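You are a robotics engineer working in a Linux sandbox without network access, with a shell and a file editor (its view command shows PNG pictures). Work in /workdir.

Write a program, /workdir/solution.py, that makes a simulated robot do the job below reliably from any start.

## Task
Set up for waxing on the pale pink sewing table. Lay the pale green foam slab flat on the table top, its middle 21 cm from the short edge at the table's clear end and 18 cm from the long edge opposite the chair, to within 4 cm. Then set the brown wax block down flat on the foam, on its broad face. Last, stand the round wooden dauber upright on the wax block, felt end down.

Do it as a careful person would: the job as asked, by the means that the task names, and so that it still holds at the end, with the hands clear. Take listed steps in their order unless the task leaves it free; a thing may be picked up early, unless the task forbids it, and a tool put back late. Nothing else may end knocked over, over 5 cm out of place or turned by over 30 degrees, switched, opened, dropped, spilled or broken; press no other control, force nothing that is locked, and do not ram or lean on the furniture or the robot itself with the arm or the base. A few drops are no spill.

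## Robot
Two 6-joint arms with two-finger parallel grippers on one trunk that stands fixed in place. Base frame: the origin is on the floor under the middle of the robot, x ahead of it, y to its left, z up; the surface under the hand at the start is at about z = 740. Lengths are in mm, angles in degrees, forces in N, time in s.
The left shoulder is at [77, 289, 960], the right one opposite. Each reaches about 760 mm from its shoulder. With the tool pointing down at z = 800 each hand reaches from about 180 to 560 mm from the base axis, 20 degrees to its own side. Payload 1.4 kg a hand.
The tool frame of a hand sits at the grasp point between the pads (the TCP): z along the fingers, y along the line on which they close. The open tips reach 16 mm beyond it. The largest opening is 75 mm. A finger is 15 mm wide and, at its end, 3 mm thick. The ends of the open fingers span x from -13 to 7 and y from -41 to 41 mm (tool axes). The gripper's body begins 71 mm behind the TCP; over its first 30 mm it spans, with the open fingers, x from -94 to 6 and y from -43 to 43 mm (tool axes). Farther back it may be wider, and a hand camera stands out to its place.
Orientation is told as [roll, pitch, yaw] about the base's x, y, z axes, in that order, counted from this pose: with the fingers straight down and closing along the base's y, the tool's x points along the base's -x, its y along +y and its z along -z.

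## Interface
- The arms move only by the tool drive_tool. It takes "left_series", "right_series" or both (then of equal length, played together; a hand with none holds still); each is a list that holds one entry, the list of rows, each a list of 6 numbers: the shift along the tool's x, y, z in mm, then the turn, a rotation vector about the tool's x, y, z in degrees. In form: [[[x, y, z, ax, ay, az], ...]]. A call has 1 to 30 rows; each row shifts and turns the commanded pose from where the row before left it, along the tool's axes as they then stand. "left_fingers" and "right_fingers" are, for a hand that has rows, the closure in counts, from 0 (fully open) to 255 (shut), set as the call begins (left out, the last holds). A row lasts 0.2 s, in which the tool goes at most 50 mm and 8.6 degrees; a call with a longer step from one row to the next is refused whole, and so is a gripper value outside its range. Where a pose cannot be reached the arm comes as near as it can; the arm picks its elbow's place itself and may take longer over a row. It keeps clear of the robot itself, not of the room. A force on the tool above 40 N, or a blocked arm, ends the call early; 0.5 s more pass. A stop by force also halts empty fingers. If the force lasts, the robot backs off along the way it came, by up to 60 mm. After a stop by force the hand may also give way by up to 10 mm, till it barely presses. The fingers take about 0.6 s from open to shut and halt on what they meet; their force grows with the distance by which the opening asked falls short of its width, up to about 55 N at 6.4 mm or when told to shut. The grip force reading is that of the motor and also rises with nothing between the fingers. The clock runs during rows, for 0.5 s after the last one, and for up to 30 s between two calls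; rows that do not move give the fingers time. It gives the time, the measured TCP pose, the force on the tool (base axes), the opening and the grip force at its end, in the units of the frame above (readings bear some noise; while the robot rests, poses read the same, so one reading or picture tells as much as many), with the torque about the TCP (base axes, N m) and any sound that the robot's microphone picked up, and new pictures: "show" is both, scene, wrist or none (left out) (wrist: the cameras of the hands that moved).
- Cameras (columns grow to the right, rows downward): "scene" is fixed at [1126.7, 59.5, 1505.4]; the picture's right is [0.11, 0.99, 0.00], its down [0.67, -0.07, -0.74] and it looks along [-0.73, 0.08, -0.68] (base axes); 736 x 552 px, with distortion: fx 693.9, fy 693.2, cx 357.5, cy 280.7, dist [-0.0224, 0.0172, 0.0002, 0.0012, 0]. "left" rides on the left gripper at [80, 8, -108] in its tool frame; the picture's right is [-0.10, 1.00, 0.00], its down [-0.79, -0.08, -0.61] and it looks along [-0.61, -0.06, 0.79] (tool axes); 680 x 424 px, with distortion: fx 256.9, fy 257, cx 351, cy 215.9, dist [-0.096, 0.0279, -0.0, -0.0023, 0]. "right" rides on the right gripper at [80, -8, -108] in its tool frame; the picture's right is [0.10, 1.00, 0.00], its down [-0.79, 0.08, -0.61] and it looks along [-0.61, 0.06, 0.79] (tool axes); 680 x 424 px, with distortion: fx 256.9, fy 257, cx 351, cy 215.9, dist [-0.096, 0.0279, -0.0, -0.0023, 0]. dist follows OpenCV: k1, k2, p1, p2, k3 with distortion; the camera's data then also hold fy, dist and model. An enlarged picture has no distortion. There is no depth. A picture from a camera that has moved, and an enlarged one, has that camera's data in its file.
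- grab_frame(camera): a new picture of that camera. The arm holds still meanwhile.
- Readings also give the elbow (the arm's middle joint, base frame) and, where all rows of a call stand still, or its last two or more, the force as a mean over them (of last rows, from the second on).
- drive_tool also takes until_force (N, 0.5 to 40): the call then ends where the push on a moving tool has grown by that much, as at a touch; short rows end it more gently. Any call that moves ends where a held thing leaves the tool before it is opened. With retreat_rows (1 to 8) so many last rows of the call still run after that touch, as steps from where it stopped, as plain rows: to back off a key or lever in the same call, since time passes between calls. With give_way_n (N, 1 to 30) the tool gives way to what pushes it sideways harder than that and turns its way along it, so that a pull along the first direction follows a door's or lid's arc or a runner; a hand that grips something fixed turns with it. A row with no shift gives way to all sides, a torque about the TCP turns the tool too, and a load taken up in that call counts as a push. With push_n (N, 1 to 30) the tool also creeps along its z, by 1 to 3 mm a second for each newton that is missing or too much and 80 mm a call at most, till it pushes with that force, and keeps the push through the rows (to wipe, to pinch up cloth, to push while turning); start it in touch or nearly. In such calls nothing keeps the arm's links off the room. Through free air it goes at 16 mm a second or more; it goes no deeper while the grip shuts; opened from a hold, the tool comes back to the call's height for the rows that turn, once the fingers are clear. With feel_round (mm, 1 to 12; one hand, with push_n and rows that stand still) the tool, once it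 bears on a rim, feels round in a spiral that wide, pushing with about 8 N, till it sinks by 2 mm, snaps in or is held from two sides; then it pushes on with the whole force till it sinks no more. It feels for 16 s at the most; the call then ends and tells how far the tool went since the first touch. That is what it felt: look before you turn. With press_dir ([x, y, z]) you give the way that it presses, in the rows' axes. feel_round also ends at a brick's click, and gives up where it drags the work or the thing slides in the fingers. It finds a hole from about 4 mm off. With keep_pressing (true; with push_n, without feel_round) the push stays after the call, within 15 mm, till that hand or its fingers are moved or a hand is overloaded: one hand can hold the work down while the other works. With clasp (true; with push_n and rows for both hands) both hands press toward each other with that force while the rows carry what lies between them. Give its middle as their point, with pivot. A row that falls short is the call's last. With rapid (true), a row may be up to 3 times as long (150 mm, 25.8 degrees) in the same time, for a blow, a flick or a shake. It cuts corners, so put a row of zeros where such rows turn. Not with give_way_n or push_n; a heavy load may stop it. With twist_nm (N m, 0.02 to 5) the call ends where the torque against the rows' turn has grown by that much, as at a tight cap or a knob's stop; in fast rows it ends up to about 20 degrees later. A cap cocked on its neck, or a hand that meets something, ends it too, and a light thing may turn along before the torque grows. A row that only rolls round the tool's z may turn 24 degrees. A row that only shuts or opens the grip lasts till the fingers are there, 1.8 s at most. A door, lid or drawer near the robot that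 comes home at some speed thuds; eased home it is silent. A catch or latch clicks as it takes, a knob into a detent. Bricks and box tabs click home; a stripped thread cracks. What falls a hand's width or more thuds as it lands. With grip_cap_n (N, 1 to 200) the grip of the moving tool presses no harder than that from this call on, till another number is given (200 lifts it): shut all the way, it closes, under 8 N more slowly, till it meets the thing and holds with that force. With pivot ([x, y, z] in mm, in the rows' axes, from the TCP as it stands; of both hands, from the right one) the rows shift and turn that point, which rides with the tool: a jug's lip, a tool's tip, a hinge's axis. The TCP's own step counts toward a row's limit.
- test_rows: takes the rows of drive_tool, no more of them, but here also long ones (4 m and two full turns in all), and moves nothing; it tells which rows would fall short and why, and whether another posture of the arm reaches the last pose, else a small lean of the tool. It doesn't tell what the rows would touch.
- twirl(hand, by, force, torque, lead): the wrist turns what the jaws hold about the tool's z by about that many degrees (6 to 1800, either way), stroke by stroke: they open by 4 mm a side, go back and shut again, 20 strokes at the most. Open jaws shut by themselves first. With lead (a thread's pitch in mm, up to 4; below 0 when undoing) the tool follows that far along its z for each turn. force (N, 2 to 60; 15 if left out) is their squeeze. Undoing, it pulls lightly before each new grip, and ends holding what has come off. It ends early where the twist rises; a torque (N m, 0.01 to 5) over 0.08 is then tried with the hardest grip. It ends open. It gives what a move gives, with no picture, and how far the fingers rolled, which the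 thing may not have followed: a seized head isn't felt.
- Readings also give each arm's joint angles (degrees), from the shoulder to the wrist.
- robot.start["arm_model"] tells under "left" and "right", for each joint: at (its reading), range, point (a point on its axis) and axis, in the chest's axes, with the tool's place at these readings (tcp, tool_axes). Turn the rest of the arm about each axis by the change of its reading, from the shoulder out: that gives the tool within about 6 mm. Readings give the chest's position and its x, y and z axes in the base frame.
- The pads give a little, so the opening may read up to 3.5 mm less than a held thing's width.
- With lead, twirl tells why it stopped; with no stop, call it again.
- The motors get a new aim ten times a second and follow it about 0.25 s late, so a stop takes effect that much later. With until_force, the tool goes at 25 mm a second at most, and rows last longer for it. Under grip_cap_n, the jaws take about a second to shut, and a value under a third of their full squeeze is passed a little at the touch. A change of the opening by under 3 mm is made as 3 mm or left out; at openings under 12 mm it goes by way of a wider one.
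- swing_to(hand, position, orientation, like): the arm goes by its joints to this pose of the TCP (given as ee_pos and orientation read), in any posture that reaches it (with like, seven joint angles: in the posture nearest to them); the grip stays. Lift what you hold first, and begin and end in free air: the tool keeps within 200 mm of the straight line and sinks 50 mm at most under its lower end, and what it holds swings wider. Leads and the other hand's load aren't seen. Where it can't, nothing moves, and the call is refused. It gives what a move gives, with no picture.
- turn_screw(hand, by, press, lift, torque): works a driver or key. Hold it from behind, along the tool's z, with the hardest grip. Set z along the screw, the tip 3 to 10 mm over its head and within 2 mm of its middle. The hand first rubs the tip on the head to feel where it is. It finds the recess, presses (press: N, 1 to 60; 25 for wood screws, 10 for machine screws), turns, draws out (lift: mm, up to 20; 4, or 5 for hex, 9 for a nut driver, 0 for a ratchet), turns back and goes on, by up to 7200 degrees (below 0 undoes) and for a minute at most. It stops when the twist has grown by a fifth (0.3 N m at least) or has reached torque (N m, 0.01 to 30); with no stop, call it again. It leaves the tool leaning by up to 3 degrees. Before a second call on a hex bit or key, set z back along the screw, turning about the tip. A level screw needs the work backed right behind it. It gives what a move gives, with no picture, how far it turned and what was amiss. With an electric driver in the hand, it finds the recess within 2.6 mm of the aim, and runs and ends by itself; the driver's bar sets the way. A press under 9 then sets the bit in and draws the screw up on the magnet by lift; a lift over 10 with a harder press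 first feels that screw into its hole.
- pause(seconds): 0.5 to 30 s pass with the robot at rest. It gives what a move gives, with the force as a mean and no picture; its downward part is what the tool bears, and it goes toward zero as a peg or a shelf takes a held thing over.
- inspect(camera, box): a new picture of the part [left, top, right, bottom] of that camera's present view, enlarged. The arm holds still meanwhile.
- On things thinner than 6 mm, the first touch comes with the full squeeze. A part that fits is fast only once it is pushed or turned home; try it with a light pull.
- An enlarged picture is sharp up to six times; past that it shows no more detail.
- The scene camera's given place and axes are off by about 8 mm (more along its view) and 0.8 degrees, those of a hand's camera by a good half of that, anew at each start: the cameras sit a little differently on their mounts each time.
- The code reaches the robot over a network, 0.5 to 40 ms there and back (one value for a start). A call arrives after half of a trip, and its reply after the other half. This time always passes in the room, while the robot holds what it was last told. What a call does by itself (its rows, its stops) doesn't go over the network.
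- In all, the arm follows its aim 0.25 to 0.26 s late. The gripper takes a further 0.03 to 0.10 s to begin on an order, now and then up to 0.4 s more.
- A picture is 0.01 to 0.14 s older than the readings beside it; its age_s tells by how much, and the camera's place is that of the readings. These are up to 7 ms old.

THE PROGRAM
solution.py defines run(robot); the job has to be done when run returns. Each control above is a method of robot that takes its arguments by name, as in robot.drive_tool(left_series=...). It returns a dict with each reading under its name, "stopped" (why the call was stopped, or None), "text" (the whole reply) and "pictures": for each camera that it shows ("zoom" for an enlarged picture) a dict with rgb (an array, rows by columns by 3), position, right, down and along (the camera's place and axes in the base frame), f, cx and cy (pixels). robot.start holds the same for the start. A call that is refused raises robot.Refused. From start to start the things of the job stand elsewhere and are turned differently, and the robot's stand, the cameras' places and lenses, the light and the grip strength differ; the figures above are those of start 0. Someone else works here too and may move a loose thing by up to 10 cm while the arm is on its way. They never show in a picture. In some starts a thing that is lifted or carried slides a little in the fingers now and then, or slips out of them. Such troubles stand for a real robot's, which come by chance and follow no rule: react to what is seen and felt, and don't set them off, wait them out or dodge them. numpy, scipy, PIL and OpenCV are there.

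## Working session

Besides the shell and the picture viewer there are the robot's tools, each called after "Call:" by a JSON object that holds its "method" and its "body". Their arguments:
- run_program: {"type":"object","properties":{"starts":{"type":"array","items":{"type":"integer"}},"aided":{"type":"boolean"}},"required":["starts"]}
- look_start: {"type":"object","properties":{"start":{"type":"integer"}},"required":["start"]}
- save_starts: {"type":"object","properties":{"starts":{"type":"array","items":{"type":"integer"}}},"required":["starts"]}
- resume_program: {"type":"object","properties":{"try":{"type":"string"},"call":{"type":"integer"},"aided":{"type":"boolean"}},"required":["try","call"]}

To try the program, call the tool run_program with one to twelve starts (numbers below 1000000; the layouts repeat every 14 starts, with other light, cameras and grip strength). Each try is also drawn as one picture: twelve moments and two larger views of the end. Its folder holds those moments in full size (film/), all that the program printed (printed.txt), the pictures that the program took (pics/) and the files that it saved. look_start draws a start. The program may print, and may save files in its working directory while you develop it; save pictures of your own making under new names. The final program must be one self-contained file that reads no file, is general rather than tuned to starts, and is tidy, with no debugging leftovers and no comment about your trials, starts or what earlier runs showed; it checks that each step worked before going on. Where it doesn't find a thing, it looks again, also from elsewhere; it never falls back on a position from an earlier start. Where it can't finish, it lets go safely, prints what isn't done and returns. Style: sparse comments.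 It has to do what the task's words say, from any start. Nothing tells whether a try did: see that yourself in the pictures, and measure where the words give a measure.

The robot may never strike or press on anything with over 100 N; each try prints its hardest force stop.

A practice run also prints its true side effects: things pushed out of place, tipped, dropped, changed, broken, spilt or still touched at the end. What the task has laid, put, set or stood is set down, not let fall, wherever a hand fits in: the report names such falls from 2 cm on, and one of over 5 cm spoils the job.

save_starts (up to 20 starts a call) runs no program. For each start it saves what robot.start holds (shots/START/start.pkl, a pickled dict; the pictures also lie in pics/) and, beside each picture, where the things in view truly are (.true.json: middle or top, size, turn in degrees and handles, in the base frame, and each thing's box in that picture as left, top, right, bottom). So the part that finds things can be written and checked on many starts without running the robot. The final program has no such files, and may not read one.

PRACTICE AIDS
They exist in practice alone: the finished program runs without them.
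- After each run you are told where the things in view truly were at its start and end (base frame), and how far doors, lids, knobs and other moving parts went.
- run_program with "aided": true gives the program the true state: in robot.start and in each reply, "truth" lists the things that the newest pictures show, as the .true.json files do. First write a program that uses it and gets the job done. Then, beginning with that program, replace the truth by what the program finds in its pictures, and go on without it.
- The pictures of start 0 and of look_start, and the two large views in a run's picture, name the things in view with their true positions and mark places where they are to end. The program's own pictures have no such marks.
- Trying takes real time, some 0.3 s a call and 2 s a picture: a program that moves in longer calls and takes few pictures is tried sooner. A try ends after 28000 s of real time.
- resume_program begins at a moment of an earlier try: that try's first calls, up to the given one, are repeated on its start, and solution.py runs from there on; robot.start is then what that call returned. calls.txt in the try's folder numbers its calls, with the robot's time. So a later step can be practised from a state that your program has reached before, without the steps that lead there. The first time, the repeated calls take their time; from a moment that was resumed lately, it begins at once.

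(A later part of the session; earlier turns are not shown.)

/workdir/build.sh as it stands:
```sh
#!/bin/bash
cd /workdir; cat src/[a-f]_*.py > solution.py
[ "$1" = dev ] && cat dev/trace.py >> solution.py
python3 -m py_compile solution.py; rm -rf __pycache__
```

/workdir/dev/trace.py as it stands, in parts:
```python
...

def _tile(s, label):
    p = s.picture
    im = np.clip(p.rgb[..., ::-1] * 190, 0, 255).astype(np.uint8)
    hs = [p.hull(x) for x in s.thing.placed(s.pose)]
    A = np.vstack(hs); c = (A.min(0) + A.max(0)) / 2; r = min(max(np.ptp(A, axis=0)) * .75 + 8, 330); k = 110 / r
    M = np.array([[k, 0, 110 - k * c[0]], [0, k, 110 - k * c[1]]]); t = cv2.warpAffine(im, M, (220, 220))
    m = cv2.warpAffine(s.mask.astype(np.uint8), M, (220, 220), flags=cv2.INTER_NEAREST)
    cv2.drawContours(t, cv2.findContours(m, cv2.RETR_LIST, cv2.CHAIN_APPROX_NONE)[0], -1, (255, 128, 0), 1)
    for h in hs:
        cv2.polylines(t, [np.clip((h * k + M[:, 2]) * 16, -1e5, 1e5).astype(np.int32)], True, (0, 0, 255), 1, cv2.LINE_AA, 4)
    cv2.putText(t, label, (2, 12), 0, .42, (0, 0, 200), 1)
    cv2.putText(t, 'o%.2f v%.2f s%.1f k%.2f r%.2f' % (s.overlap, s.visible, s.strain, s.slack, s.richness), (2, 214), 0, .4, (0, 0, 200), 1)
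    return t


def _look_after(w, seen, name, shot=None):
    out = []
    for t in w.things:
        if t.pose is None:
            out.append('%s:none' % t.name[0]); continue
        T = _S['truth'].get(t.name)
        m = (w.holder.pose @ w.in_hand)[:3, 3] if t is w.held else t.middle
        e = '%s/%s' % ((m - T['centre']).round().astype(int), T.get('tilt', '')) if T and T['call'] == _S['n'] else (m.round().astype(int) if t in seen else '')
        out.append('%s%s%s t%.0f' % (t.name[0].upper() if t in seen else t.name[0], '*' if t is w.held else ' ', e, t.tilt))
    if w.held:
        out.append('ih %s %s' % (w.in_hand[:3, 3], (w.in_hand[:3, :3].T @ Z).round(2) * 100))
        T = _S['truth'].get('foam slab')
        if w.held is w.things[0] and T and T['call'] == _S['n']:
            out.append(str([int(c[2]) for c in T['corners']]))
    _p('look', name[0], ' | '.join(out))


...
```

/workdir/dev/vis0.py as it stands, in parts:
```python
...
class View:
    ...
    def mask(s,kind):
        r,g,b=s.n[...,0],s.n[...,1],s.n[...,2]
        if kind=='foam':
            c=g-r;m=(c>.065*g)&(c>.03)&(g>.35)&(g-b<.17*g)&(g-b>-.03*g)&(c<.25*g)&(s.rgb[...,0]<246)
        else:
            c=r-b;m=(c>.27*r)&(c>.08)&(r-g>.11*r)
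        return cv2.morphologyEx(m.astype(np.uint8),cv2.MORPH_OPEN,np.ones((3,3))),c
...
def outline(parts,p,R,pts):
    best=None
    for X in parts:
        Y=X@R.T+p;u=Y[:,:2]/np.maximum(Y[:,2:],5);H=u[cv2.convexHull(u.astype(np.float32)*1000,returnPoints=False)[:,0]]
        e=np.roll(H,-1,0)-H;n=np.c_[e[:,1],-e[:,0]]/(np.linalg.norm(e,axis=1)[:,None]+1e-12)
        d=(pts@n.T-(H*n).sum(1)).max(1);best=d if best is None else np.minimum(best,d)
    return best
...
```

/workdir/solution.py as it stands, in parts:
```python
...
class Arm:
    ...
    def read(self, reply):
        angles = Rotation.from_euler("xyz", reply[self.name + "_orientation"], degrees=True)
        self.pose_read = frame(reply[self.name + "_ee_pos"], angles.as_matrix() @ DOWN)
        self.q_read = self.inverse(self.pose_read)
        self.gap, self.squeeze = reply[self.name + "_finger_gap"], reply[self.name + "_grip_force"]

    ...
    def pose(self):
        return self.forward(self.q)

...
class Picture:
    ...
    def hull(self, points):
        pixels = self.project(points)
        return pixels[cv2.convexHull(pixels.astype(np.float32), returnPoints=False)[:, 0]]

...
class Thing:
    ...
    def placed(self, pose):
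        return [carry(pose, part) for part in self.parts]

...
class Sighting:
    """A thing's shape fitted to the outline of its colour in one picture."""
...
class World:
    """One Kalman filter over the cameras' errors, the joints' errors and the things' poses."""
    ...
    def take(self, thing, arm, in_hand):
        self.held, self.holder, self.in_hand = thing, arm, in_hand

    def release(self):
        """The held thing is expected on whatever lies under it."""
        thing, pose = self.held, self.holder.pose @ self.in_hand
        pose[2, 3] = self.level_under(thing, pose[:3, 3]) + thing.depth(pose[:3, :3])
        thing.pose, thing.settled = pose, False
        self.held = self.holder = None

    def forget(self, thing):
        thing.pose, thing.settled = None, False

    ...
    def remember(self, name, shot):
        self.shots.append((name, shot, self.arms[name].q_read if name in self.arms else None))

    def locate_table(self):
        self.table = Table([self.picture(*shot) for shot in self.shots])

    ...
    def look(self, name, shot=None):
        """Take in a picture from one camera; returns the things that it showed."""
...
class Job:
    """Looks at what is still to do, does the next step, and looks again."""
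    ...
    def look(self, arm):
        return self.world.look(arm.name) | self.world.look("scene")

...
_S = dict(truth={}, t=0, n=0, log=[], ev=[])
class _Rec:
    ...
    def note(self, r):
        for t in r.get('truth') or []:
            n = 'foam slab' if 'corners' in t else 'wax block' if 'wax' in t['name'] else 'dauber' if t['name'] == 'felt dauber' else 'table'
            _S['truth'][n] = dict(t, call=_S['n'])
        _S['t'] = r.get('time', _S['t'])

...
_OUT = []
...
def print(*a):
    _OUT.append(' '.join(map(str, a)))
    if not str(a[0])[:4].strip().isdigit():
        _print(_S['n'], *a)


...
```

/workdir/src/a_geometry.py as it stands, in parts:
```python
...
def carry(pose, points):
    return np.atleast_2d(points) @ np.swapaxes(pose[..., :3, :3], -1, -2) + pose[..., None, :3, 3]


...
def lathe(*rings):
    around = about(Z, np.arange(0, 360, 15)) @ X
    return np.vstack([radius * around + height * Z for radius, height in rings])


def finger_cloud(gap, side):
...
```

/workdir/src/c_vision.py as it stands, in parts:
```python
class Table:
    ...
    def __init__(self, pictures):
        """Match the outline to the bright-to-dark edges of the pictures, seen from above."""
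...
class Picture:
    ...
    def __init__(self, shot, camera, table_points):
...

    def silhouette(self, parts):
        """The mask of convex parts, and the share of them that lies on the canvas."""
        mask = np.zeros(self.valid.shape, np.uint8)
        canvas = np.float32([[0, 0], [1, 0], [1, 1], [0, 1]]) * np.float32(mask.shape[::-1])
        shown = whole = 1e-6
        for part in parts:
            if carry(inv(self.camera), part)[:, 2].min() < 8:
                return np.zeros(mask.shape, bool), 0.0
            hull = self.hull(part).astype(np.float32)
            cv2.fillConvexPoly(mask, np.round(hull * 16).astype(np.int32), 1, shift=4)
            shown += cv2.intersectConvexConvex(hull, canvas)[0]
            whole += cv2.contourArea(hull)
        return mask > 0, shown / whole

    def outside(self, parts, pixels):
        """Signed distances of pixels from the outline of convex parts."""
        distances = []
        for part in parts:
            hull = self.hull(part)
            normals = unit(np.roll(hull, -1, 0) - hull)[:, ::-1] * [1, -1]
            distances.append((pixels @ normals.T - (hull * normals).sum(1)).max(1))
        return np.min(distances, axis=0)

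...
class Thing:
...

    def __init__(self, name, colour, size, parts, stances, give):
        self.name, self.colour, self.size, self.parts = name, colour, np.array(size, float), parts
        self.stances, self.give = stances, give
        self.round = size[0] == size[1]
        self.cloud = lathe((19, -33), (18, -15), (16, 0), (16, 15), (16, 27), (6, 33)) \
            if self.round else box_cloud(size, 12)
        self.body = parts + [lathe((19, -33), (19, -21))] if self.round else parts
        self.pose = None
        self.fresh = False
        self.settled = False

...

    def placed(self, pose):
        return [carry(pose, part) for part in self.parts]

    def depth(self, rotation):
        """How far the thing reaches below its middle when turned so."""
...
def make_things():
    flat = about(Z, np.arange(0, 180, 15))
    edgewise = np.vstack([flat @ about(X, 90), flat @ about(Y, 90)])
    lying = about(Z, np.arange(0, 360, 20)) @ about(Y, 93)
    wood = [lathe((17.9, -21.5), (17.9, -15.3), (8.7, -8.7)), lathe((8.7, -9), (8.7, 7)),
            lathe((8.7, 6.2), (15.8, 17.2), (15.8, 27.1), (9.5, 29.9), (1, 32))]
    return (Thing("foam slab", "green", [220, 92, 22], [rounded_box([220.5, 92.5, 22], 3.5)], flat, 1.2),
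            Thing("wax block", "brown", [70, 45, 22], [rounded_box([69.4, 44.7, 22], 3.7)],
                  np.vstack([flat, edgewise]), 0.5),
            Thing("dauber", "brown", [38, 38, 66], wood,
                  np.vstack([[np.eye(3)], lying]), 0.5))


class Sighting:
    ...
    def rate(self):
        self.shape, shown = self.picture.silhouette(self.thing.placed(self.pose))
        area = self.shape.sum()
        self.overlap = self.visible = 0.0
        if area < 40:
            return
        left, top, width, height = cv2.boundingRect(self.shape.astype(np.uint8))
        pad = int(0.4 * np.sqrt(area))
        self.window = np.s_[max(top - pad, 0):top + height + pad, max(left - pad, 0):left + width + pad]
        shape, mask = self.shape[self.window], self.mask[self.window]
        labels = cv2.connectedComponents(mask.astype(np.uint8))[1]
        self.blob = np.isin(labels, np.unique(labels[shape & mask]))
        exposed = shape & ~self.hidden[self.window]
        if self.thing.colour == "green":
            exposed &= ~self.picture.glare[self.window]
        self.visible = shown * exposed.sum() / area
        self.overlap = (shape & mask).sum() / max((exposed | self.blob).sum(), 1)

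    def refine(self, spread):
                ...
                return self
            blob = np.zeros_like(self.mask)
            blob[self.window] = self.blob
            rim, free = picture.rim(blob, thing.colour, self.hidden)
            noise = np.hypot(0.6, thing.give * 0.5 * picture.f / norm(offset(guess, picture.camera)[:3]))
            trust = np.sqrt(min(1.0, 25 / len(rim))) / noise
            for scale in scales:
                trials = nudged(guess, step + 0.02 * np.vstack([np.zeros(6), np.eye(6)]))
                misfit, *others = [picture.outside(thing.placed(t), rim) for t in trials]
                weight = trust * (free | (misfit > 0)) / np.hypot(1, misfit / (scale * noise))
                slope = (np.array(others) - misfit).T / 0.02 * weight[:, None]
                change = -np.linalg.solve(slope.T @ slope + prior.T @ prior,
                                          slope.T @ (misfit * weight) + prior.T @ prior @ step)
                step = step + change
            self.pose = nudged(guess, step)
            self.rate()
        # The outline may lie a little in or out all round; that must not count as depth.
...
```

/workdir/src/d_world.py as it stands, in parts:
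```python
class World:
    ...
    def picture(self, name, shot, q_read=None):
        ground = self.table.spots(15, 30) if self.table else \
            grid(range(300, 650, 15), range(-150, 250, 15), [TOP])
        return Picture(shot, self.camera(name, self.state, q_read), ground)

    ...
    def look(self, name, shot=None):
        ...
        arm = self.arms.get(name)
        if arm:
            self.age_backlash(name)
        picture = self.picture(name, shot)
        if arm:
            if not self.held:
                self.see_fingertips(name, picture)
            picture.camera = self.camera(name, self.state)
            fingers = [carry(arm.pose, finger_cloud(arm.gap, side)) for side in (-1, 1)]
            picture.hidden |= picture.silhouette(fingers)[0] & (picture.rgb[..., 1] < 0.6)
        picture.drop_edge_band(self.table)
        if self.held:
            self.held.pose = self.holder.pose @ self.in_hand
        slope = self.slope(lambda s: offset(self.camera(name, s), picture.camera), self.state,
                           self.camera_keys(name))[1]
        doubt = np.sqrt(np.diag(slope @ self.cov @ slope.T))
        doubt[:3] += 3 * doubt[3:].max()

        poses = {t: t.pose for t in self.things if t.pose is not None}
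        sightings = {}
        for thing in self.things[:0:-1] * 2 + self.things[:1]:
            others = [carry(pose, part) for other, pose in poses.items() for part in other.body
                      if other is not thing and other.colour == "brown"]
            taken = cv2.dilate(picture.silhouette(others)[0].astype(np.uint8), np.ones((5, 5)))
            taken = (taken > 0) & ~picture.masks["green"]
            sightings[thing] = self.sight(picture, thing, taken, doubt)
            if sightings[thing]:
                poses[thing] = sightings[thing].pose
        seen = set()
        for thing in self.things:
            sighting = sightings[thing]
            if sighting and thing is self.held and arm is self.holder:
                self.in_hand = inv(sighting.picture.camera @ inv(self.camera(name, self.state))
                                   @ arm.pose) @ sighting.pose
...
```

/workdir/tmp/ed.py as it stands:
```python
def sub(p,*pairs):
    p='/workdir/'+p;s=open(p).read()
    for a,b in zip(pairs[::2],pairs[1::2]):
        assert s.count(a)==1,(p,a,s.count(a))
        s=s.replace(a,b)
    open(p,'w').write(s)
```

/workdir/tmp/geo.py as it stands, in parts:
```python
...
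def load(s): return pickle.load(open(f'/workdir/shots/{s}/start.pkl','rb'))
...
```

```bash
cd /workdir; cat tmp/dbg.py tmp/pics.py tmp/crop.py tmp/ed.py tmp/t3.py; cat dev/e5.py; ls runs/009_start9 | head; du -sh runs; df -h /workdir | tail -1
```

```text
from t1 import *
TILES=[]
def overlay(s,label=''):
    p=s.picture;im=np.clip(p.rgb[...,::-1]*190,0,255).astype(np.uint8);hs=[p.hull(x) for x in s.thing.placed(s.pose)];A=np.vstack(hs);c=(A.min(0)+A.max(0))/2;r=min(max(np.ptp(A,axis=0))*.7+8,330);k=110/r
    M=np.array([[k,0,110-k*c[0]],[0,k,110-k*c[1]]]);t=cv2.warpAffine(im,M,(220,220))
    m=cv2.warpAffine(s.mask.astype(np.uint8),M,(220,220),flags=cv2.INTER_NEAREST);cv2.drawContours(t,cv2.findContours(m,cv2.RETR_LIST,cv2.CHAIN_APPROX_NONE)[0],-1,(255,128,0),1)
    hd=cv2.warpAffine(s.hidden.astype(np.uint8),M,(220,220),flags=cv2.INTER_NEAREST)>0;t[hd,0]=np.clip(t[hd,0].astype(int)+60,0,255)
    for h in hs: cv2.polylines(t,[np.clip((h*k+M[:,2])*16,-1e5,1e5).astype(np.int32)],True,(0,0,255),1,cv2.LINE_AA,4)
    cv2.putText(t,label,(2,12),0,.42,(0,0,200),1)
    cv2.putText(t,'o%.2f v%.2f s%.1f k%.2f t%d'%(s.overlap,s.visible,getattr(s,'strain',-1),getattr(s,'slack',-1),np.degrees(np.arccos(np.clip(s.pose[2,2],-1,1)))),(2,214),0,.42,(0,0,200),1)
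    TILES.append(t)
def flush(cols=8):
    while len(TILES)%cols:TILES.append(np.zeros((220,220,3),np.uint8))
    cv2.imwrite('/workdir/tmp/a.png',np.vstack([np.hstack(TILES[i:i+cols]) for i in range(0,min(len(TILES),cols*6),cols)]))
LAB=['']
def watch():
    f=World.fuse
    def fuse(self,name,s):
        overlay(s,LAB[0]+' '+name+' '+s.thing.name[:4]);return f(self,name,s)
    World.fuse=fuse
if __name__=='__main__':
    watch()
    for s in map(int,sys.argv[1:]):
        st=pickle.load(open(f'/workdir/shots/{s}/start.pkl','rb'));w=boot(st);LAB[0]=str(s)
        for c in('scene','left','right'): w.look(c,st['pictures'][c])
    flush()
import sys,pickle,cv2,numpy as np
# pics.py RUN COLS WIDTH call...
L=pickle.load(open(f'/workdir/runs/{sys.argv[1]}/log.pkl','rb'));cols,W=int(sys.argv[2]),int(sys.argv[3]);T=[]
for a in sys.argv[4:]:
    n=int(a)
    for c,p in L[n][2]['pictures'].items():
        im=cv2.resize(np.ascontiguousarray(p['rgb'][...,::-1]),(W,int(W*.66)),interpolation=cv2.INTER_AREA);cv2.putText(im,f'{n} {c}',(3,14),0,.5,(0,0,255),1);T.append(im)
while len(T)%cols:T.append(T[0]*0)
cv2.imwrite('/workdir/tmp/a.png',np.vstack([np.hstack(T[i:i+cols]) for i in range(0,len(T),cols)]))
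import sys,pickle,cv2,numpy as np
from t1 import *
# crop.py name COLS run:call ...   crops round a thing's true place
name,cols=sys.argv[1],int(sys.argv[2]);T=[];C={}
for a in sys.argv[3:]:
    run,ns=a.split(':');L=pickle.load(open(f'/workdir/runs/{run}/log.pkl','rb'))
    for n in map(int,ns.split(',')):
      r=L[n][2]
      for c,p in r['pictures'].items():
        P=tr(r['truth']).get(name)
        if P is None: continue
        l=carry(inv(camera_pose(p)),P)[0];u=np.array([p['cx'],p['cy']])+p['f']*l[:2]/l[2];k=130/(p['f']*75/l[2])
        M=np.array([[k,0,130-k*u[0]],[0,k,130-k*u[1]]]);im=cv2.warpAffine(np.ascontiguousarray(p['rgb'][...,::-1]),M,(260,260),flags=cv2.INTER_CUBIC);cv2.putText(im,f'{run[4:]} {n} {c}',(3,14),0,.5,(0,0,255),1);T.append(im)
while len(T)%cols:T.append(T[0]*0)
cv2.imwrite('/workdir/tmp/a.png',np.vstack([np.hstack(T[i:i+cols]) for i in range(0,len(T),cols)]))
def sub(p,*pairs):
    p='/workdir/'+p;s=open(p).read()
    for a,b in zip(pairs[::2],pairs[1::2]):
        assert s.count(a)==1,(p,a,s.count(a))
        s=s.replace(a,b)
    open(p,'w').write(s)
import sys,pickle,time,json
exec(open('/workdir/solution.py').read())
class RB: pass
def truth_job(s):
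    st=pickle.load(open(f'/workdir/shots/{s}/start.pkl','rb'));rb=RB();rb.start=st;j=Job(rb);w=j.world
    for n,sh in st['pictures'].items(): w.remember(n,sh)
    w.locate_table()
    for n in('scene','left','right'):w.look(n,st['pictures'][n])
    w.locate_table()
    return j
if __name__=='__main__':
  for s in map(int,sys.argv[1:]):
    j=truth_job(s);P=j.planner
    for k in range(6):
        th=next((t for t in j.things if not j.in_place(t)),None)
        if not th:break
        t0=time.time();p=j.next_plan(th)
        if not p: print('  NO PLAN',th.name);break
        g=p.targets();c,pose=P.placer(p.thing,g)(p.arm,p.grip)
        print('  >>',s,p.thing.name,p.arm.name,_hl(p.grip),'->',_hl(pose),'cost %.1f %.1f'%(P.strain(p.arm,p.grip[None],P.opening[p.thing],[p.thing])[0],c),'%.1fs'%(time.time()-t0))
        p.thing.pose=pose@inv(p.grip)@p.thing.pose


def run(robot):
    robot=_Rec(robot);j=Job(robot);w=j.world;P=j.planner;f=j.foam;arm=j.arms['left']
    j.calibrate()
    def T(): return np.array(_S['truth']['foam slab']['centre']),np.array(_S['truth']['foam slab']['corners'])
    def yaw(c): d=c[1]-c[0]+c[2]-c[3];return np.degrees(np.arctan2(d[1],d[0]))
    V=[(25,40,200,0),(31,40,200,1),(36,40,200,1),(36,40,12,1),(31,30,200,1),(36,30,200,1),(36,20,200,1),(31,20,15,1),(36,30,15,1),(40,35,200,1)]
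    for k,(bite,lean,force,flat) in enumerate(V):
      try:
        P.BITE=bite;f.fresh=False;w.look('scene');j.look_at(f.middle,0,arm)
        def best():
            G,_=P.grips(f);G=G.reshape(6,4,4,4)[(lean-20)//5];return G[norm(G[:,:2,3]-[300,400],axis=1).argmin()]
        g=best();h=unit(g[:3,2]*[1,1,0])
        j.travel(arm,shifted(g,-35*h+35*Z));j.look(arm);g=best()
        if flat: arm.reach(shifted(g,-18*h+2*Z),pace=8,within=3);w.look('left');g=best()
        arm.reach(g,pace=5)
        c0,k0=T();before=arm.pose;arm.fingers(0,force);after=arm.pose;gap=arm.gap;w.look('scene');c1,k1=T()
        if gap<1: print('V',V[k],'MISS',c1-c0);j.let_go(arm);continue
        w.take(f,arm,inv(before)@f.pose)
        sh=np.array([-45,15,0]) if k<2 else np.array([-50,0,0])*(-1)**k
        turnz=about(Z,25*(-1)**k)
        arm.reach(shifted(after,70*Z),pace=12,tries=1);robot.grab_frame(camera='left');c2,k2=T();up=arm.pose[2,3]-after[2,3]
        arm.reach(frame(after[:3,3]+70*Z+sh,turnz@after[:3,:3]),pace=20,tries=1)
        arm.reach(shifted(after,70*Z+sh),pace=20,tries=1)
        arm.reach(shifted(after,sh),pace=8,tries=2,within=3);robot.grab_frame(camera='left');c3,k3=T();gap2=arm.gap
        j.let_go(arm);w.look('scene');c4,k4=T()
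        print('V',V[k],'gap',gap,gap2,'handshift',(after-before)[:3,3],'close',c1-c0,'lift %.0f'%up,k2[:,2]-751,'down',c3-c0-sh,'end',c4-c0-sh,'yaw %.0f'%(yaw(k4)-yaw(k0)))
      except Setback as e:
        print('V',V[k],'setback',e);j.let_go(arm)
    _pk.dump(_S['log'], open('log.pkl', 'wb'));open('trace.txt', 'w').write('\n'.join(_OUT) + '\n')
calls.txt
ev.pkl
film
film.png
log.pkl
pics
printed.txt
solution.py
trace.txt
1.8G	runs
/dev/vda        252G  3.3G   78G   5% /
```

```bash
cd /workdir; cat runs/009_start8/trace.txt | cut -c1-200
```

```text
  0   0.0 table [397.3 144.5 740. ] 232 [384. 150. 740.]
  0   0.0 look s F [10  0  0]/ t0 | W [9 1 0]/0 t0 | D [8 0 0]/0 t0
  0   0.0 look l F [ 6 -1  0]/ t0 | W [4 0 0]/0 t0 | D [ 4 -2  0]/0 t0
  0   0.0 look r F [7 0 0]/ t0 | W [ 6 -1  0]/0 t0 | D [ 5 -2  0]/0 t0
  0   0.0 table [388.9 148.3 740. ] 288 [384. 150. 740.]
  2  11.6 travel right [451.  -3. 904.] h3 l20 miss [ 1.8  0.8  1.3  0.4 -0.1  0.1]
  3  11.6 look r F [8 1 0]/ t0 | W [7 1 0]/0 t0 | D [7 0 0]/0 t0
  4  15.3 travel right [491. -63. 904.] h63 l20 miss [-4.6 -2.8 -3.  -0.8  0.9 -0.1]
  5  15.3 look r F [9 1 0]/ t0 | W [8 1 0]/0 t0 | D [8 1 0]/0 t0
  7  22.9 travel left [491.  66. 904.] h-63 l20 miss [ 0.1 -3.2  0.6 -0.3 -0.4 -0.2]
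  8  22.9 look l F [8 1 0]/ t0 | W [8 1 0]/0 t0 | D [7 0 0]/0 t0
  9  26.7 travel left [451.   7. 904.] h-3 l20 miss [-0.9  1.9 -3.9  0.2  0.7  0.3]
 10  26.7 look l F [8 1 0]/ t0 | W [7 1 0]/0 t0 | D [7 0 0]/0 t0
 10  26.7 table [388.9 148.3 740. ] 307 [384. 150. 740.]
 11  26.7 look s F [8 1 0]/ t0 | W [7 1 0]/0 t0 | D [7 0 0]/0 t0
 11  26.7 PICK left foam slab [612. 162. 761.] h-45 l35
 12  32.7 travel left [587. 186. 810.] h-45 l35 miss [ 0.6  2.2  2.9  0.4 -0.4  0.1]
 13  32.7 look l F [7 2 0]/ t0 | W [6 2 0]/0 t0 | D [7 1 0]/0 t0
 14  32.7 look s F [7 2 0]/ t0 | W [6 2 0]/0 t0 | D [6 1 0]/0 t0
 15  35.1 reach left [600. 173. 781.] h-45 l35 miss [ 0.4 -1.9  0.9 -0.2  0.1 -0.4] F [-5.7, -0.2, 0.8]
 16  35.1 look l F [7 2 0]/ t0 | W [6 2 0]/0 t0 | D [6 1 0]/0 t0
 17  35.1 look s F [7 2 0]/ t0 | W [6 2 0]/0 t0 | D [6 1 0]/0 t0
 18  37.3 reach left [610. 163. 761.] h-45 l35 miss [ 0.5  0.7 -0.2 -0.3  0.1  0.2] F [-5.6, 1.7, 1.6]
 19  37.3 look l F [7 2 0]/ t0 | W [6 1 0]/0 t0 | D [7 1 0]/0 t0
 20  40.7 fingers left (0, 200) 2.3 59.4
 21  42.4 reach left [620. 162. 789.] h-44 l37 miss [ -9.5   1.1 -12.8   0.5   2.2   0. ] F [1.3, 0.5, -2.5]
 22  42.4 look l f*[19 -1  9]/ t0 | W [6 1 0]/0 t0 | D [7 1 0]/0 t0 | ih [-71.5 -46.4  61.6] [-41. -41. -82.] | [760, 778, 753, 748]
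 22  42.4 release [381. 253. 760.] h-59 l35
 23  48.5 travel left [381. 253. 795.] h-59 l35 miss [-2.2  0.3 -0.   0.5 -0.2 -0.1]
 24  48.5 look l f*[18 -6 16]/ t1 | W [7 1 0]/0 t0 | d [7 1 0]/0 t0 | ih [-71.5 -46.4  61.6] [-41. -41. -82.] | [759, 801, 774, 759]
 25  48.5 look s f*[18 -6 16]/ t1 | W [7 1 0]/0 t0 | D [7 1 0]/0 t0 | ih [-71.5 -46.4  61.6] [-41. -41. -82.] | [759, 801, 774, 759]
 25  48.5 release [381. 253. 760.] h-59 l35
 26  50.5 reach left [381. 253. 772.] h-59 l35 miss [0.3 0.4 0.4 0.2 0.2 0. ] F [1.7, 0.7, 2.9]
 27  50.5 look l f*[18 -4  7]/ t0 | w [7 1 0]/0 t0 | d [7 1 0]/0 t0 | ih [-71.5 -46.4  61.6] [-41. -41. -82.] | [760, 778, 751, 746]
 28  50.5 look s f*[18 -4  7]/ t0 | W [7 1 0]/0 t0 | D [7 1 0]/0 t0 | ih [-71.5 -46.4  61.6] [-41. -41. -82.] | [760, 778, 751, 746]
 28  50.5 release [381. 253. 760.] h-59 l35
 30  54.1 reach left [381. 253. 758.] h-59 l35 miss [ 5.9 -1.4  6.1 -0.9 -1.3  0.1] F [-2.7, 3.9, 14.5]
 31  56.2 fingers left (75.0,) 74.6 0.0
 33  58.7 look l F [7 3 0]/ t0 | W [6 2 0]/0 t0 | D [6 1 0]/0 t0
 34  58.7 look s F [8 2 0]/ t0 | W [6 2 0]/0 t0 | D [6 1 0]/0 t0
 34  58.7 PICK left wax block [464. -26. 762.] h-47 l15
 35  61.0 fingers left (70.0,) 70.0 0.0
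 36  64.3 travel left [454. -14. 820.] h-47 l15 miss [-2.  -0.4 -0.8 -0.1  0.2  0.5]
 37  64.3 look l f [7 2 0]/ t0 | W [6 0 0]/0 t0 | D [6 1 0]/0 t0
 38  64.3 look s F [7 1 0]/ t0 | w [6 0 0]/0 t0 | D [6 1 0]/0 t0
Setback: the wax block has been moved
 39  64.3 look s F [7 1 0]/ t0 | w [6 0 0]/0 t0 | D [6 1 0]/0 t0
 39  64.3 PICK left wax block [416. -46. 762.] h-44 l10
 40  67.6 reach left [409. -39. 821.] h-44 l10 miss [ 0.7 -0.8 -1.1  0.   0.1  0.1] F [-5.1, 6.3, -1.0]
 41  67.6 look l f [7 1 0]/ t0 | W [6 1 0]/0 t0 | D [6 1 0]/0 t0
 42  67.6 look s F [7 1 0]/ t0 | W [6 1 0]/0 t0 | D [6 2 0]/0 t0
 43  69.8 reach left [413. -42. 786.] h-44 l10 miss [-0.5 -0.4 -0.1 -0.2 -0.3 -0.1] F [-0.5, 0.2, 1.6]
 44  69.8 look l f [7 1 0]/ t0 | W [6 1 0]/0 t0 | d [6 2 0]/0 t0
 45  69.8 look s F [7 1 0]/ t0 | W [6 1 0]/0 t0 | D [6 2 0]/0 t0
 46  72.2 reach left [416. -45. 762.] h-44 l10 miss [ 0.2 -0.3  0.4  0.1  0.1 -0. ] F [-3.8, 4.5, 0.8]
 47  72.2 look l f [7 1 0]/ t0 | W [6 1 0]/0 t0 | d [6 1 0]/0 t0
 48  75.3 fingers left (0, 25) 44.6 23.2
 49  77.1 reach left [417. -47. 781.] h-44 l10 miss [-1.8  2.1 -5.8  0.6  0.8 -0. ] F [0.8, 0.3, -2.1]
 50  77.1 look l f [7 1 0]/ t0 | W*[7 2 2]/1 t1 | d [6 1 0]/0 t0 | ih [-2.2  0.1 10.1] [ 17.   0. -98.]
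 50  77.1 release [382. 148. 783.] h-44 l10
 51  80.9 travel left [382. 148. 818.] h-44 l10 miss [-2.4  1.3  0.8  0.1 -0.2 -0.1]
 52  80.9 look l F [7 1 0]/ t0 | W*[7 2 1]/0 t0 | d [6 1 0]/0 t0 | ih [-2.   0.2 10.1] [ 18.   0. -98.]
 53  80.9 look s F [7 1 0]/ t0 | w*[7 2 1]/0 t0 | D [6 1 0]/0 t0 | ih [-2.   0.2 10.1] [ 18.   0. -98.]
 53  80.9 release [382. 148. 783.] h-44 l10
 54  82.8 reach left [382. 148. 795.] h-44 l10 miss [ 0.2  0.2  0.4 -0.1 -0.1 -0.4] F [-0.8, -0.5, 1.2]
 55  82.8 look l F [7 1 0]/ t0 | W*[7 1 0]/0 t0 | d [6 1 0]/0 t0 | ih [-2.   0.2 10.1] [ 18.   0. -98.]
 56  82.8 look s F [7 1 0]/ t0 | w*[7 1 0]/0 t0 | D [6 1 0]/0 t0 | ih [-2.   0.2 10.1] [ 18.   0. -98.]
 56  82.8 release [383. 148. 783.] h-45 l10
 57  84.9 reach left [383. 148. 781.] h-45 l10 miss [ 0.6  0.1  0.7 -0.1 -0.2 -0.1] F [0.2, 0.7, 2.1]
 58  86.8 fingers left (70.0,) 69.6 0.1
 60  89.4 look l F [7 1 0]/ t0 | W [7 2 1]/0 t0 | D [6 2 0]/0 t0
 61  89.4 look s F [7 1 0]/ t0 | W [7 1 0]/0 t0 | D [6 2 0]/0 t0
 61  89.4 PICK right dauber [ 587. -173.  791.] h60 l25
 62  91.7 fingers right (62.0,) 62.0 0.0
 64  98.1 travel right [ 574. -195.  845.] h60 l25 miss [ 4.7  0.9  2.1 -0.2 -0.9  0.4]
 65  98.1 look r F [8 2 0]/ t0 | W [8 2 0]/0 t0 | D [9 3 0]/0 t0
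 66  98.1 look s F [8 2 0]/ t0 | W [8 2 0]/0 t0 | D [9 3 0]/0 t0
 67 100.6 reach right [ 584. -181.  813.] h60 l25 miss [-1.3 -1.7 -0.1 -0.   0.5 -0.1] F [-6.8, -2.1, -0.4]
 68 100.6 look r F [8 2 0]/ t0 | W [8 2 0]/0 t0 | D [9 3 0]/0 t0
 69 100.6 look s F [8 2 0]/ t0 | W [8 2 0]/0 t0 | D [9 3 0]/0 t0
 70 103.0 reach right [ 589. -172.  791.] h60 l25 miss [ 0.4  0.8  1.   0.3 -0.  -0. ] F [-3.9, -1.4, 0.1]
 71 103.0 look r F [8 2 0]/ t0 | w [8 2 0]/0 t0 | D [9 3 0]/0 t0
 72 106.8 fingers right (0, 25) 33.3 23.6
 73 108.5 reach right [ 592. -170.  811.] h60 l25 miss [-5.  -0.8 -5.6 -0.3  1.5  0. ] F [0.9, 0.2, -2.3]
 74 108.5 look r F [8 2 0]/ t0 | W [8 2 0]/0 t0 | D*[9 3 1]/2 t1 | ih [ 6.2  0.1 16.4] [ 25.  35. -91.]
 74 108.5 release [387. 145. 834.] h60 l25
 75 114.0 travel right [387. 145. 869.] h60 l25 miss [ 2.5  1.1  5.2  1.2 -0.7  0.5]
 76 114.0 look r f [8 2 0]/ t0 | W [8 1 1]/0 t0 | D*[ 7 -1  3]/1 t1 | ih [ 6.5  0.  15.8] [ 25.  34. -91.]
 77 114.0 look s F [8 2 0]/ t0 | W [8 1 1]/0 t0 | d*[ 7 -1  3]/1 t1 | ih [ 6.5  0.  15.8] [ 25.  34. -91.]
 77 114.0 release [386. 145. 834.] h60 l25
 80 118.4 reach right [386. 145. 846.] h60 l25 miss [-0.4 -1.7 -4.4 -0.1  0.2  0.1] F [3.8, 5.4, -0.9]
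 81 118.4 look r f [8 2 0]/ t0 | W [8 1 1]/0 t0 | d*[ 8 -1  2]/1 t0 | ih [ 6.5  0.  15.8] [ 25.  34. -91.]
 82 118.4 look s F [8 2 0]/ t0 | W [8 1 1]/0 t0 | d*[ 8 -1  2]/1 t0 | ih [ 6.5  0.  15.8] [ 25.  34. -91.]
 82 118.4 release [386. 145. 834.] h61 l25
 84 121.6 reach right [386. 145. 832.] h61 l25 miss [ 0.4  0.8  2.6  0.2 -0.2  0. ] F [0.5, 1.7, 3.0]
 85 123.5 fingers right (62.0,) 62.0 0.0
 87 126.2 look r f [8 2 0]/ t0 | W [9 2 1]/0 t0 | d [10  0  1]/0 t0
 88 126.2 look s F [8 2 0]/ t0 | W [9 2 1]/0 t0 | d [10  0  1]/0 t0
 90 133.7 travel left [348. 167. 977.] h-25 l10 miss [ 0.1 -1.8 -2.7  0.2  0.  -0.1]
 91 133.7 look l F [8 2 0]/ t0 | W [9 2 1]/0 t0 | d [10  1  1]/0 t0
 92 133.7 look s F [8 2 0]/ t0 | W [9 2 1]/0 t0 | d [10  1  1]/0 t0
 93 137.8 travel left [373. 139. 982.] h35 l0 miss [ 0.4  2.1  2.   0.1  0.4 -0. ]
 94 137.8 look l F [8 2 0]/ t0 | W [8 3 0]/0 t0 | d [10  1  1]/0 t0
 95 137.8 look s F [8 2 0]/ t0 | W [8 2 0]/0 t0 | d [10  1  1]/0 t0
 96 143.5 travel left [374. 190. 977.] h-70 l10 miss [ 0.1 -0.8 -1.3  0.  -0.3 -0.3]
 97 143.5 look l F [8 2 0]/ t0 | W [8 2 0]/0 t0 | d [10  1  1]/0 t0
 98 143.5 look s F [8 2 0]/ t0 | W [8 2 0]/0 t0 | d [10  1  1]/0 t0
 98 143.5 FORGET dauber
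 99 143.5 look s F [8 2 0]/ t0 | W [8 2 0]/0 t0 | D [-57 -12 -59]/0 t93
Not in place: dauber
```

```bash
cd /workdir; cat > tmp/replay.py <<'EOF'
# replay.py RUN [calls to show] : replays the World on a job log with the present dev build
import sys,pickle,time
exec(open('/workdir/solution.py').read())
import builtins
TILES=[]
def overlay(s,label=''):
    p=s.picture;im=np.clip(p.rgb[...,::-1]*190,0,255).astype(np.uint8);hs=[p.hull(x) for x in s.thing.placed(s.pose)];A=np.vstack(hs);c=(A.min(0)+A.max(0))/2;r=min(max(np.ptp(A,axis=0))*.9+8,330);k=130/r
    M=np.array([[k,0,130-k*c[0]],[0,k,130-k*c[1]]]);t=cv2.warpAffine(im,M,(260,260))
    m=cv2.warpAffine(s.mask.astype(np.uint8),M,(260,260),flags=cv2.INTER_NEAREST);cv2.drawContours(t,cv2.findContours(m,cv2.RETR_LIST,cv2.CHAIN_APPROX_NONE)[0],-1,(255,128,0),1)
    hd=cv2.warpAffine(s.hidden.astype(np.uint8),M,(260,260),flags=cv2.INTER_NEAREST)>0;t[hd,0]=np.clip(t[hd,0].astype(int)+60,0,255)
    for h in hs: cv2.polylines(t,[np.clip((h*k+M[:,2])*16,-1e5,1e5).astype(np.int32)],True,(0,0,255),1,cv2.LINE_AA,4)
    cv2.putText(t,label,(2,12),0,.42,(0,0,200),1)
    cv2.putText(t,'o%.2f v%.2f s%.1f k%.2f r%.2f t%d'%(s.overlap,s.visible,s.strain,s.slack,s.richness,np.degrees(np.arccos(np.clip(s.pose[2,2],-1,1)))),(2,254),0,.42,(0,0,200),1)
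    TILES.append(t)
def flush(cols=6):
    if not TILES:return
    while len(TILES)%cols:TILES.append(np.zeros((260,260,3),np.uint8))
    cv2.imwrite('/workdir/tmp/a.png',np.vstack([np.hstack(TILES[i:i+cols]) for i in range(0,min(len(TILES),cols*6),cols)]))
class RB: pass
def replay(run,show=(),name='dauber',upto=10**9,forget=False,hook=None):
    L=pickle.load(open(f'/workdir/runs/{run}/log.pkl','rb'));EV=pickle.load(open(f'/workdir/runs/{run}/ev.pkl','rb'))
    _S.update(truth={},t=0,n=0,log=[],ev=[]);del _OUT[:]
    rb=RB();rb.start=L[0][2];rec=_Rec(rb);j=Job(rec);w=j.world;T={t.name:t for t in j.things}
    for n,sh in rb.start['pictures'].items(): w.remember(n,sh)
    w.locate_table()
    for n in('scene','left','right'):w.look(n,rb.start['pictures'][n])
    w.locate_table();cal=0
    sight=World.sight
    for n,(k,kw,r) in enumerate(L[1:],1):
        if n>upto:break
        _S['n']=n;rec.note(r)
        if k!='grab_frame' and k!='inspect':
            for a in j.arms.values():
                if a.name+'_ee_pos' in r:a.read(r)
        else:
            c=kw['camera'];last={}
            if n in show:
                rf=Sighting.refine
                def refine(s,*a,**k2):
                    o=rf(s,*a,**k2)
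                    if s.thing.name==name: last.setdefault('l',[]).append(s)
                    return o
                Sighting.refine=refine
            seen=w.look(c,r['pictures'][c])
            if hook:hook(j,n,c,seen,r)
            if n in show:
                Sighting.refine=rf
                l=last.get('l',[])
                l=l[len(l)//2:] if len(l)>1 else l
                for s in l[:1]+sorted(l[1:],key=lambda s:-s.merit)[:1]: overlay(s,f'{run[4:]} {n} {c}')
            if c!='scene' and cal<4:
                w.remember(c,r['pictures'][c]);cal+=1
                if cal==4:w.locate_table()
        for e in EV:
            if e[0]==n:
                if e[1]=='take':w.take(T[e[2]],j.arms[e[3]],e[4])
                elif e[1]=='release':w.release()
                elif forget:w.forget(T[e[2]])
    return j
if __name__=='__main__':
    for a in sys.argv[1:]:
        run,_,ns=a.partition(':');ns=[int(x) for x in ns.split(',') if x]
        replay(run,ns,upto=max(ns) if ns else 10**9)
        lo=min(ns)-3 if ns else 0
        builtins.print('\n'.join(l[:190] for l in _OUT if not l[:3].strip().isdigit() or int(l[:3])>=lo))
    flush()
EOF
./build.sh dev; cd tmp; time python3 replay.py 009_start8:81,82,87,88,91,92,94,97
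```

```text
 81 118.4 look r f [8 2 0]/ t0 | W [8 1 1]/0 t0 | d*[ 8 -1  2]/1 t0 | ih [ 6.5  0.  15.8] [ 25.  34. -91.]
 82 118.4 look s F [8 2 0]/ t0 | W [8 1 1]/0 t0 | d*[ 8 -1  2]/1 t0 | ih [ 6.5  0.  15.8] [ 25.  34. -91.]
 87 126.2 look r f [8 2 0]/ t0 | W [9 2 1]/0 t0 | d [10  0  1]/0 t0
 88 126.2 look s F [8 2 0]/ t0 | W [9 2 1]/0 t0 | d [10  0  1]/0 t0
 91 133.7 look l F [8 2 0]/ t0 | W [9 2 1]/0 t0 | d [10  1  1]/0 t0
 92 133.7 look s F [8 2 0]/ t0 | W [9 2 1]/0 t0 | d [10  1  1]/0 t0
 94 137.8 look l F [8 2 0]/ t0 | W [8 3 0]/0 t0 | d [10  1  1]/0 t0
 95 137.8 look s F [8 2 0]/ t0 | W [8 2 0]/0 t0 | d [10  1  1]/0 t0
 97 143.5 look l F [8 2 0]/ t0 | W [8 2 0]/0 t0 | d [10  1  1]/0 t0
real	0m18.018s
user	0m17.741s
sys	0m1.533s
```

View /workdir/tmp/a.png

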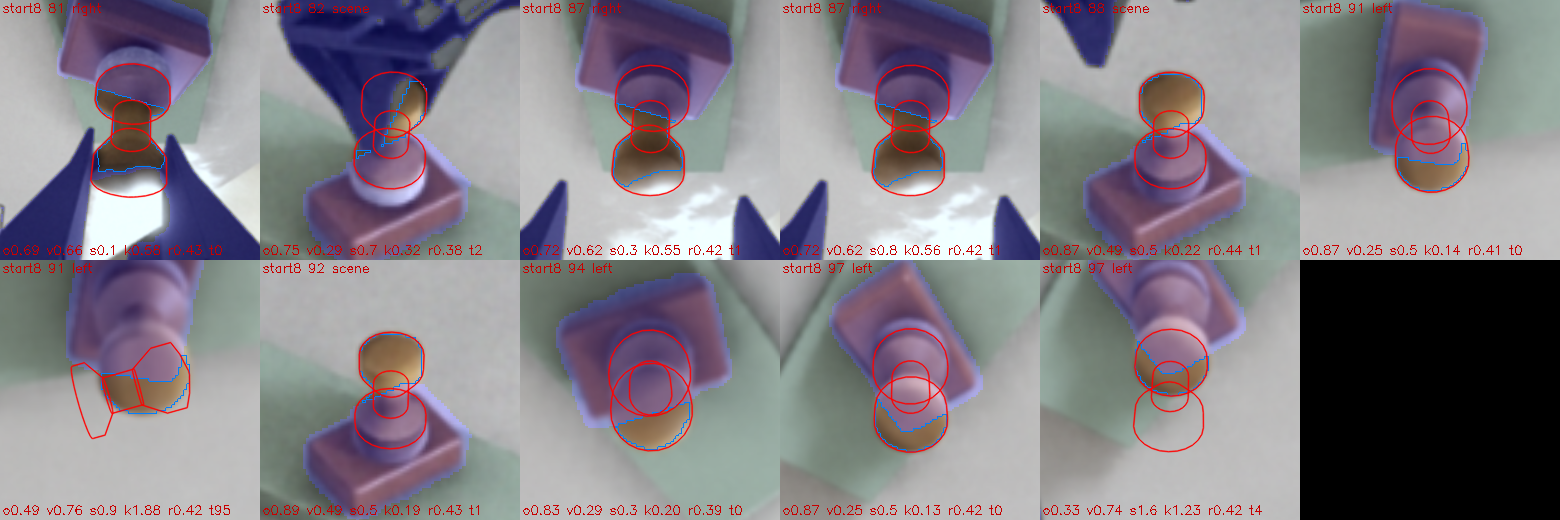

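```bash
cd /workdir/tmp; cat > p1.py <<'EOF'
from ed import sub
sub('src/c_vision.py',
'''    def __init__(self, name, colour, size, parts, stances, give):
        self.name, self.colour, self.size, self.parts = name, colour, np.array(size, float), parts
        self.stances, self.give = stances, give
''','''    def __init__(self, name, colour, size, parts, stances, give, felt=()):
        self.name, self.colour, self.size = name, colour, np.array(size, float)
        self.parts, self.felt, self.stances, self.give = parts, list(felt), stances, give
''',
'''        self.body = parts + [lathe((19, -33), (19, -21))] if self.round else parts
''','',
'''    def placed(self, pose):
        return [carry(pose, part) for part in self.parts]

''','',
'''                  np.vstack([[np.eye(3)], lying]), 0.5))''',
'''                  np.vstack([[np.eye(3)], lying]), 0.5, [lathe((19, -33), (19, -21))]))''',
'''    def silhouette(self, parts):
        """The mask of convex parts, and the share of them that lies on the canvas."""''',
'''    def silhouette(self, pose, parts):
        """The mask of convex parts, and the share of them that lies on the canvas."""''',
'''        for part in parts:
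            if carry(inv(self.camera), part)[:, 2].min() < 8:
                return np.zeros(mask.shape, bool), 0.0
            hull = self.hull(part).astype(np.float32)''',
'''        for part in parts:
            if carry(inv(self.camera) @ pose, part)[:, 2].min() < 8:
                return np.zeros(mask.shape, bool), 0.0
            hull = self.hull(carry(pose, part)).astype(np.float32)''',
'''    def outside(self, parts, pixels):
        """Signed distances of pixels from the outline of convex parts."""
        distances = []
        for part in parts:
            hull = self.hull(part)''',
'''    def outside(self, pose, parts, pixels):
        """Signed distances of pixels from the outline of convex parts."""
        distances = [np.full(len(pixels), np.inf)]
        for part in parts:
            hull = self.hull(carry(pose, part))''',
'''        self.shape, shown = self.picture.silhouette(self.thing.placed(self.pose))''',
'''        picture, thing = self.picture, self.thing
        self.shape, shown = picture.silhouette(self.pose, thing.parts)''',
'''        exposed = shape & ~self.hidden[self.window]
        if self.thing.colour == "green":
            exposed &= ~self.picture.glare[self.window]
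        self.visible = shown * exposed.sum() / area
        self.overlap = (shape & mask).sum() / max((exposed | self.blob).sum(), 1)
''','''        exposed = shape & (mask | ~(self.hidden[self.window] | picture.glare[self.window]))
        spill = self.blob & ~shape & ~picture.silhouette(self.pose, thing.felt)[0][self.window]
        self.visible = shown * exposed.sum() / area
        self.overlap = (shape & mask).sum() / max(exposed.sum() + spill.sum(), 1)

    def beyond(self, pose, rim):
        """How far rim points lie outside the outline. Felt is white or, once waxed, brown."""
        felt = np.maximum(self.picture.outside(pose, self.thing.felt, rim), 0)
        return np.minimum(self.picture.outside(pose, self.thing.parts, rim), felt)
''',
'''[picture.outside(thing.placed(t), rim) for t in trials]''','''[self.beyond(trial, rim) for trial in trials]''')
sub('src/d_world.py',
'''            fingers = [carry(arm.pose, finger_cloud(arm.gap, side)) for side in (-1, 1)]
            picture.hidden |= picture.silhouette(fingers)[0] & (picture.rgb[..., 1] < 0.6)''',
'''            fingers = picture.silhouette(arm.pose, [finger_cloud(arm.gap, side) for side in (-1, 1)])[0]
            picture.hidden |= fingers & (picture.rgb[..., 1] < 0.6)''',
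'''            others = [carry(pose, part) for other, pose in poses.items() for part in other.body
                      if other is not thing and other.colour == "brown"]
            taken = cv2.dilate(picture.silhouette(others)[0].astype(np.uint8), np.ones((5, 5)))
            taken = (taken > 0) & ~picture.masks["green"]
''','''            taken = np.zeros(picture.valid.shape, np.uint8)
            for other, pose in poses.items():
                if other is not thing and other.colour == "brown":
                    taken |= picture.silhouette(pose, other.parts + other.felt)[0]
            taken = (cv2.dilate(taken, np.ones((5, 5))) > 0) & ~picture.masks["green"]
''')
EOF
python3 p1.py; cd ..; sed -i 's/hs=\[p.hull(x) for x in s.thing.placed(s.pose)\]/hs=[p.hull(carry(s.pose,x)) for x in s.thing.parts]/' tmp/replay.py tmp/dbg.py; python3 - <<'EOF'
import re
s=open('/workdir/dev/trace.py').read()
a=s.index('def _tile');b=s.index('def _look_after')
open('/workdir/dev/trace.py','w').write(s[:a]+s[b:])
EOF
./build.sh dev; for s in 10 11; do echo == $s; grep -n -v "look\|reach\|travel" runs/009_start$s/trace.txt | cut -c1-150; done
```

```text
== 10
1:  0   0.0 table [384.7 117.6 740. ] 257 [419. 115. 740.]
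5:  0   0.0 table [420.2 113.4 740. ] 348 [419. 115. 740.]
14: 10  28.4 table [424.2 121.4 740. ] 344 [419. 115. 740.]
16: 11  28.4 PICK left foam slab [644. 137. 761.] h-44 l35
25: 23  50.2 fingers left (0, 200) 4.2 14.6
28: 25  51.9 release [492. 201. 761.] h-104 l35
32: 29  60.7 release [493. 201. 761.] h-104 l35
36: 32  63.0 release [493. 201. 761.] h-104 l35
38: 35  69.0 fingers left (75.0,) 74.9 0.1
41: 38  71.5 PICK left wax block [417. -17. 762.] h-79 l5
42: 39  73.9 fingers left (70.0,) 70.0 0.1
51: 48  85.0 fingers left (0, 25) 44.8 22.8
54: 50  86.7 release [439. 121. 781.] h-79 l4
55:   STOP stopped in row 8 (left hand): the held thing left the tool; the commanded pose is now the measured one
56:Setback: stopped in row 8 (left hand): the held thing left the tool; the commanded pose is now the measured one
57: 52  92.0 fingers left (70.0,) 70.3 0.0
65: 60 102.6 PICK left wax block [428.  28. 770.] h-79 l5
75: 76 125.2 fingers left (0, 25) 44.4 22.2
78: 78 127.0 release [438. 121. 783.] h-79 l22
82: 81 129.3 release [438. 121. 783.] h-80 l22
86: 84 131.3 release [438. 121. 783.] h-79 l22
88: 86 135.6 fingers left (70.0,) 69.6 0.0
91: 89 138.1 PICK right dauber [ 523. -188.  792.] h15 l10
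92: 90 141.1 fingers right (62.0,) 61.9 0.1
101:100 156.4 fingers right (0, 25) 33.2 21.0
104:102 158.2 release [ 529. -124.  787.] h15 l10
108:105 160.1 release [ 529. -124.  787.] h15 l10
112:108 162.3 release [497. -92. 787.] h15 l10
113:Setback: the place has shifted
114:108 162.3 release [497. -92. 787.] h15 l10
118:112 166.2 release [497. -92. 787.] h15 l10
122:116 169.6 release [465. -61. 787.] h15 l10
123:Setback: the place has shifted
124:116 169.6 release [465. -61. 787.] h15 l10
128:120 173.6 release [465. -61. 787.] h15 l10
132:123 175.8 release [497. -92. 787.] h15 l10
133:Setback: the place has shifted
134:123 175.8 release [465. -61. 787.] h15 l10
138:126 178.0 release [465. -61. 787.] h15 l10
142:129 180.0 release [465. -61. 787.] h15 l10
144:131 184.6 fingers right (62.0,) 61.9 0.1
147:134 187.1 PICK left dauber [468. -56. 791.] h-15 l20
148:135 189.7 fingers left (62.0,) 61.6 0.0
157:147 209.1 fingers left (0, 25) 32.9 21.8
160:149 210.8 release [434. 118. 835.] h-15 l20
164:152 214.3 release [434. 118. 835.] h-15 l19
168:155 216.4 release [434. 118. 836.] h-15 l19
170:157 220.5 fingers left (62.0,) 61.9 0.1
182:169 233.6 FORGET dauber
219:Not in place: dauber
== 11
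1:  0   0.0 table [385.2  85.8 740. ] 235 [384.  80. 740.]
5:  0   0.0 table [385.   79.1 740. ] 256 [384.  80. 740.]
14: 10  28.4 table [385.2  77.8 740. ] 281 [384.  80. 740.]
16: 11  28.4 PICK left foam slab [606.  88. 761.] h-45 l35
25: 21  43.7 fingers left (0, 200) 4.8 33.3
28: 23  45.5 release [352. 176. 761.] h-45 l35
32: 26  51.2 release [352. 176. 761.] h-45 l35
36: 29  53.3 release [352. 176. 761.] h-45 l35
38: 32  59.0 fingers left (75.0,) 74.6 0.0
41: 35  61.6 PICK right wax block [482. -89. 762.] h59 l10
42: 36  63.8 fingers right (70.0,) 70.0 0.1
51: 48  80.9 fingers right (0, 25) 44.5 23.3
54: 50  82.7 release [392.  70. 784.] h59 l10
58: 53  86.3 release [391.  69. 784.] h58 l10
62: 56  88.4 release [391.  69. 784.] h58 l10
64: 58  92.4 fingers right (70.0,) 69.5 0.1
67: 61  94.9 PICK right dauber [ 517. -249.  792.] h45 l10
68: 62  97.3 fingers right (62.0,) 61.5 0.0
72:Setback: the dauber has been moved
74: 66 100.8 PICK right dauber [ 461. -188.  792.] h60 l10
83: 76 113.2 fingers right (0, 25) 32.6 22.4
86: 78 114.9 release [393.  69. 836.] h60 l9
87:   STOP stopped in row 5 (right hand): the held thing left the tool; the commanded pose is now the measured one
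88:Setback: stopped in row 5 (right hand): the held thing left the tool; the commanded pose is now the measured one
89: 80 119.9 fingers right (62.0,) 62.2 0.0
92: 83 122.5 PICK right dauber [ 462. -149.  792.] h45 l10
101: 94 136.2 fingers right (0, 25) 32.5 22.9
104: 96 138.4 release [390.  67. 836.] h45 l10
108: 99 142.5 release [390.  67. 836.] h45 l10
112:102 144.6 release [389.  67. 836.] h45 l9
114:104 148.8 fingers right (62.0,) 61.9 0.1
126:117 168.3 FORGET dauber
157:Done.
```

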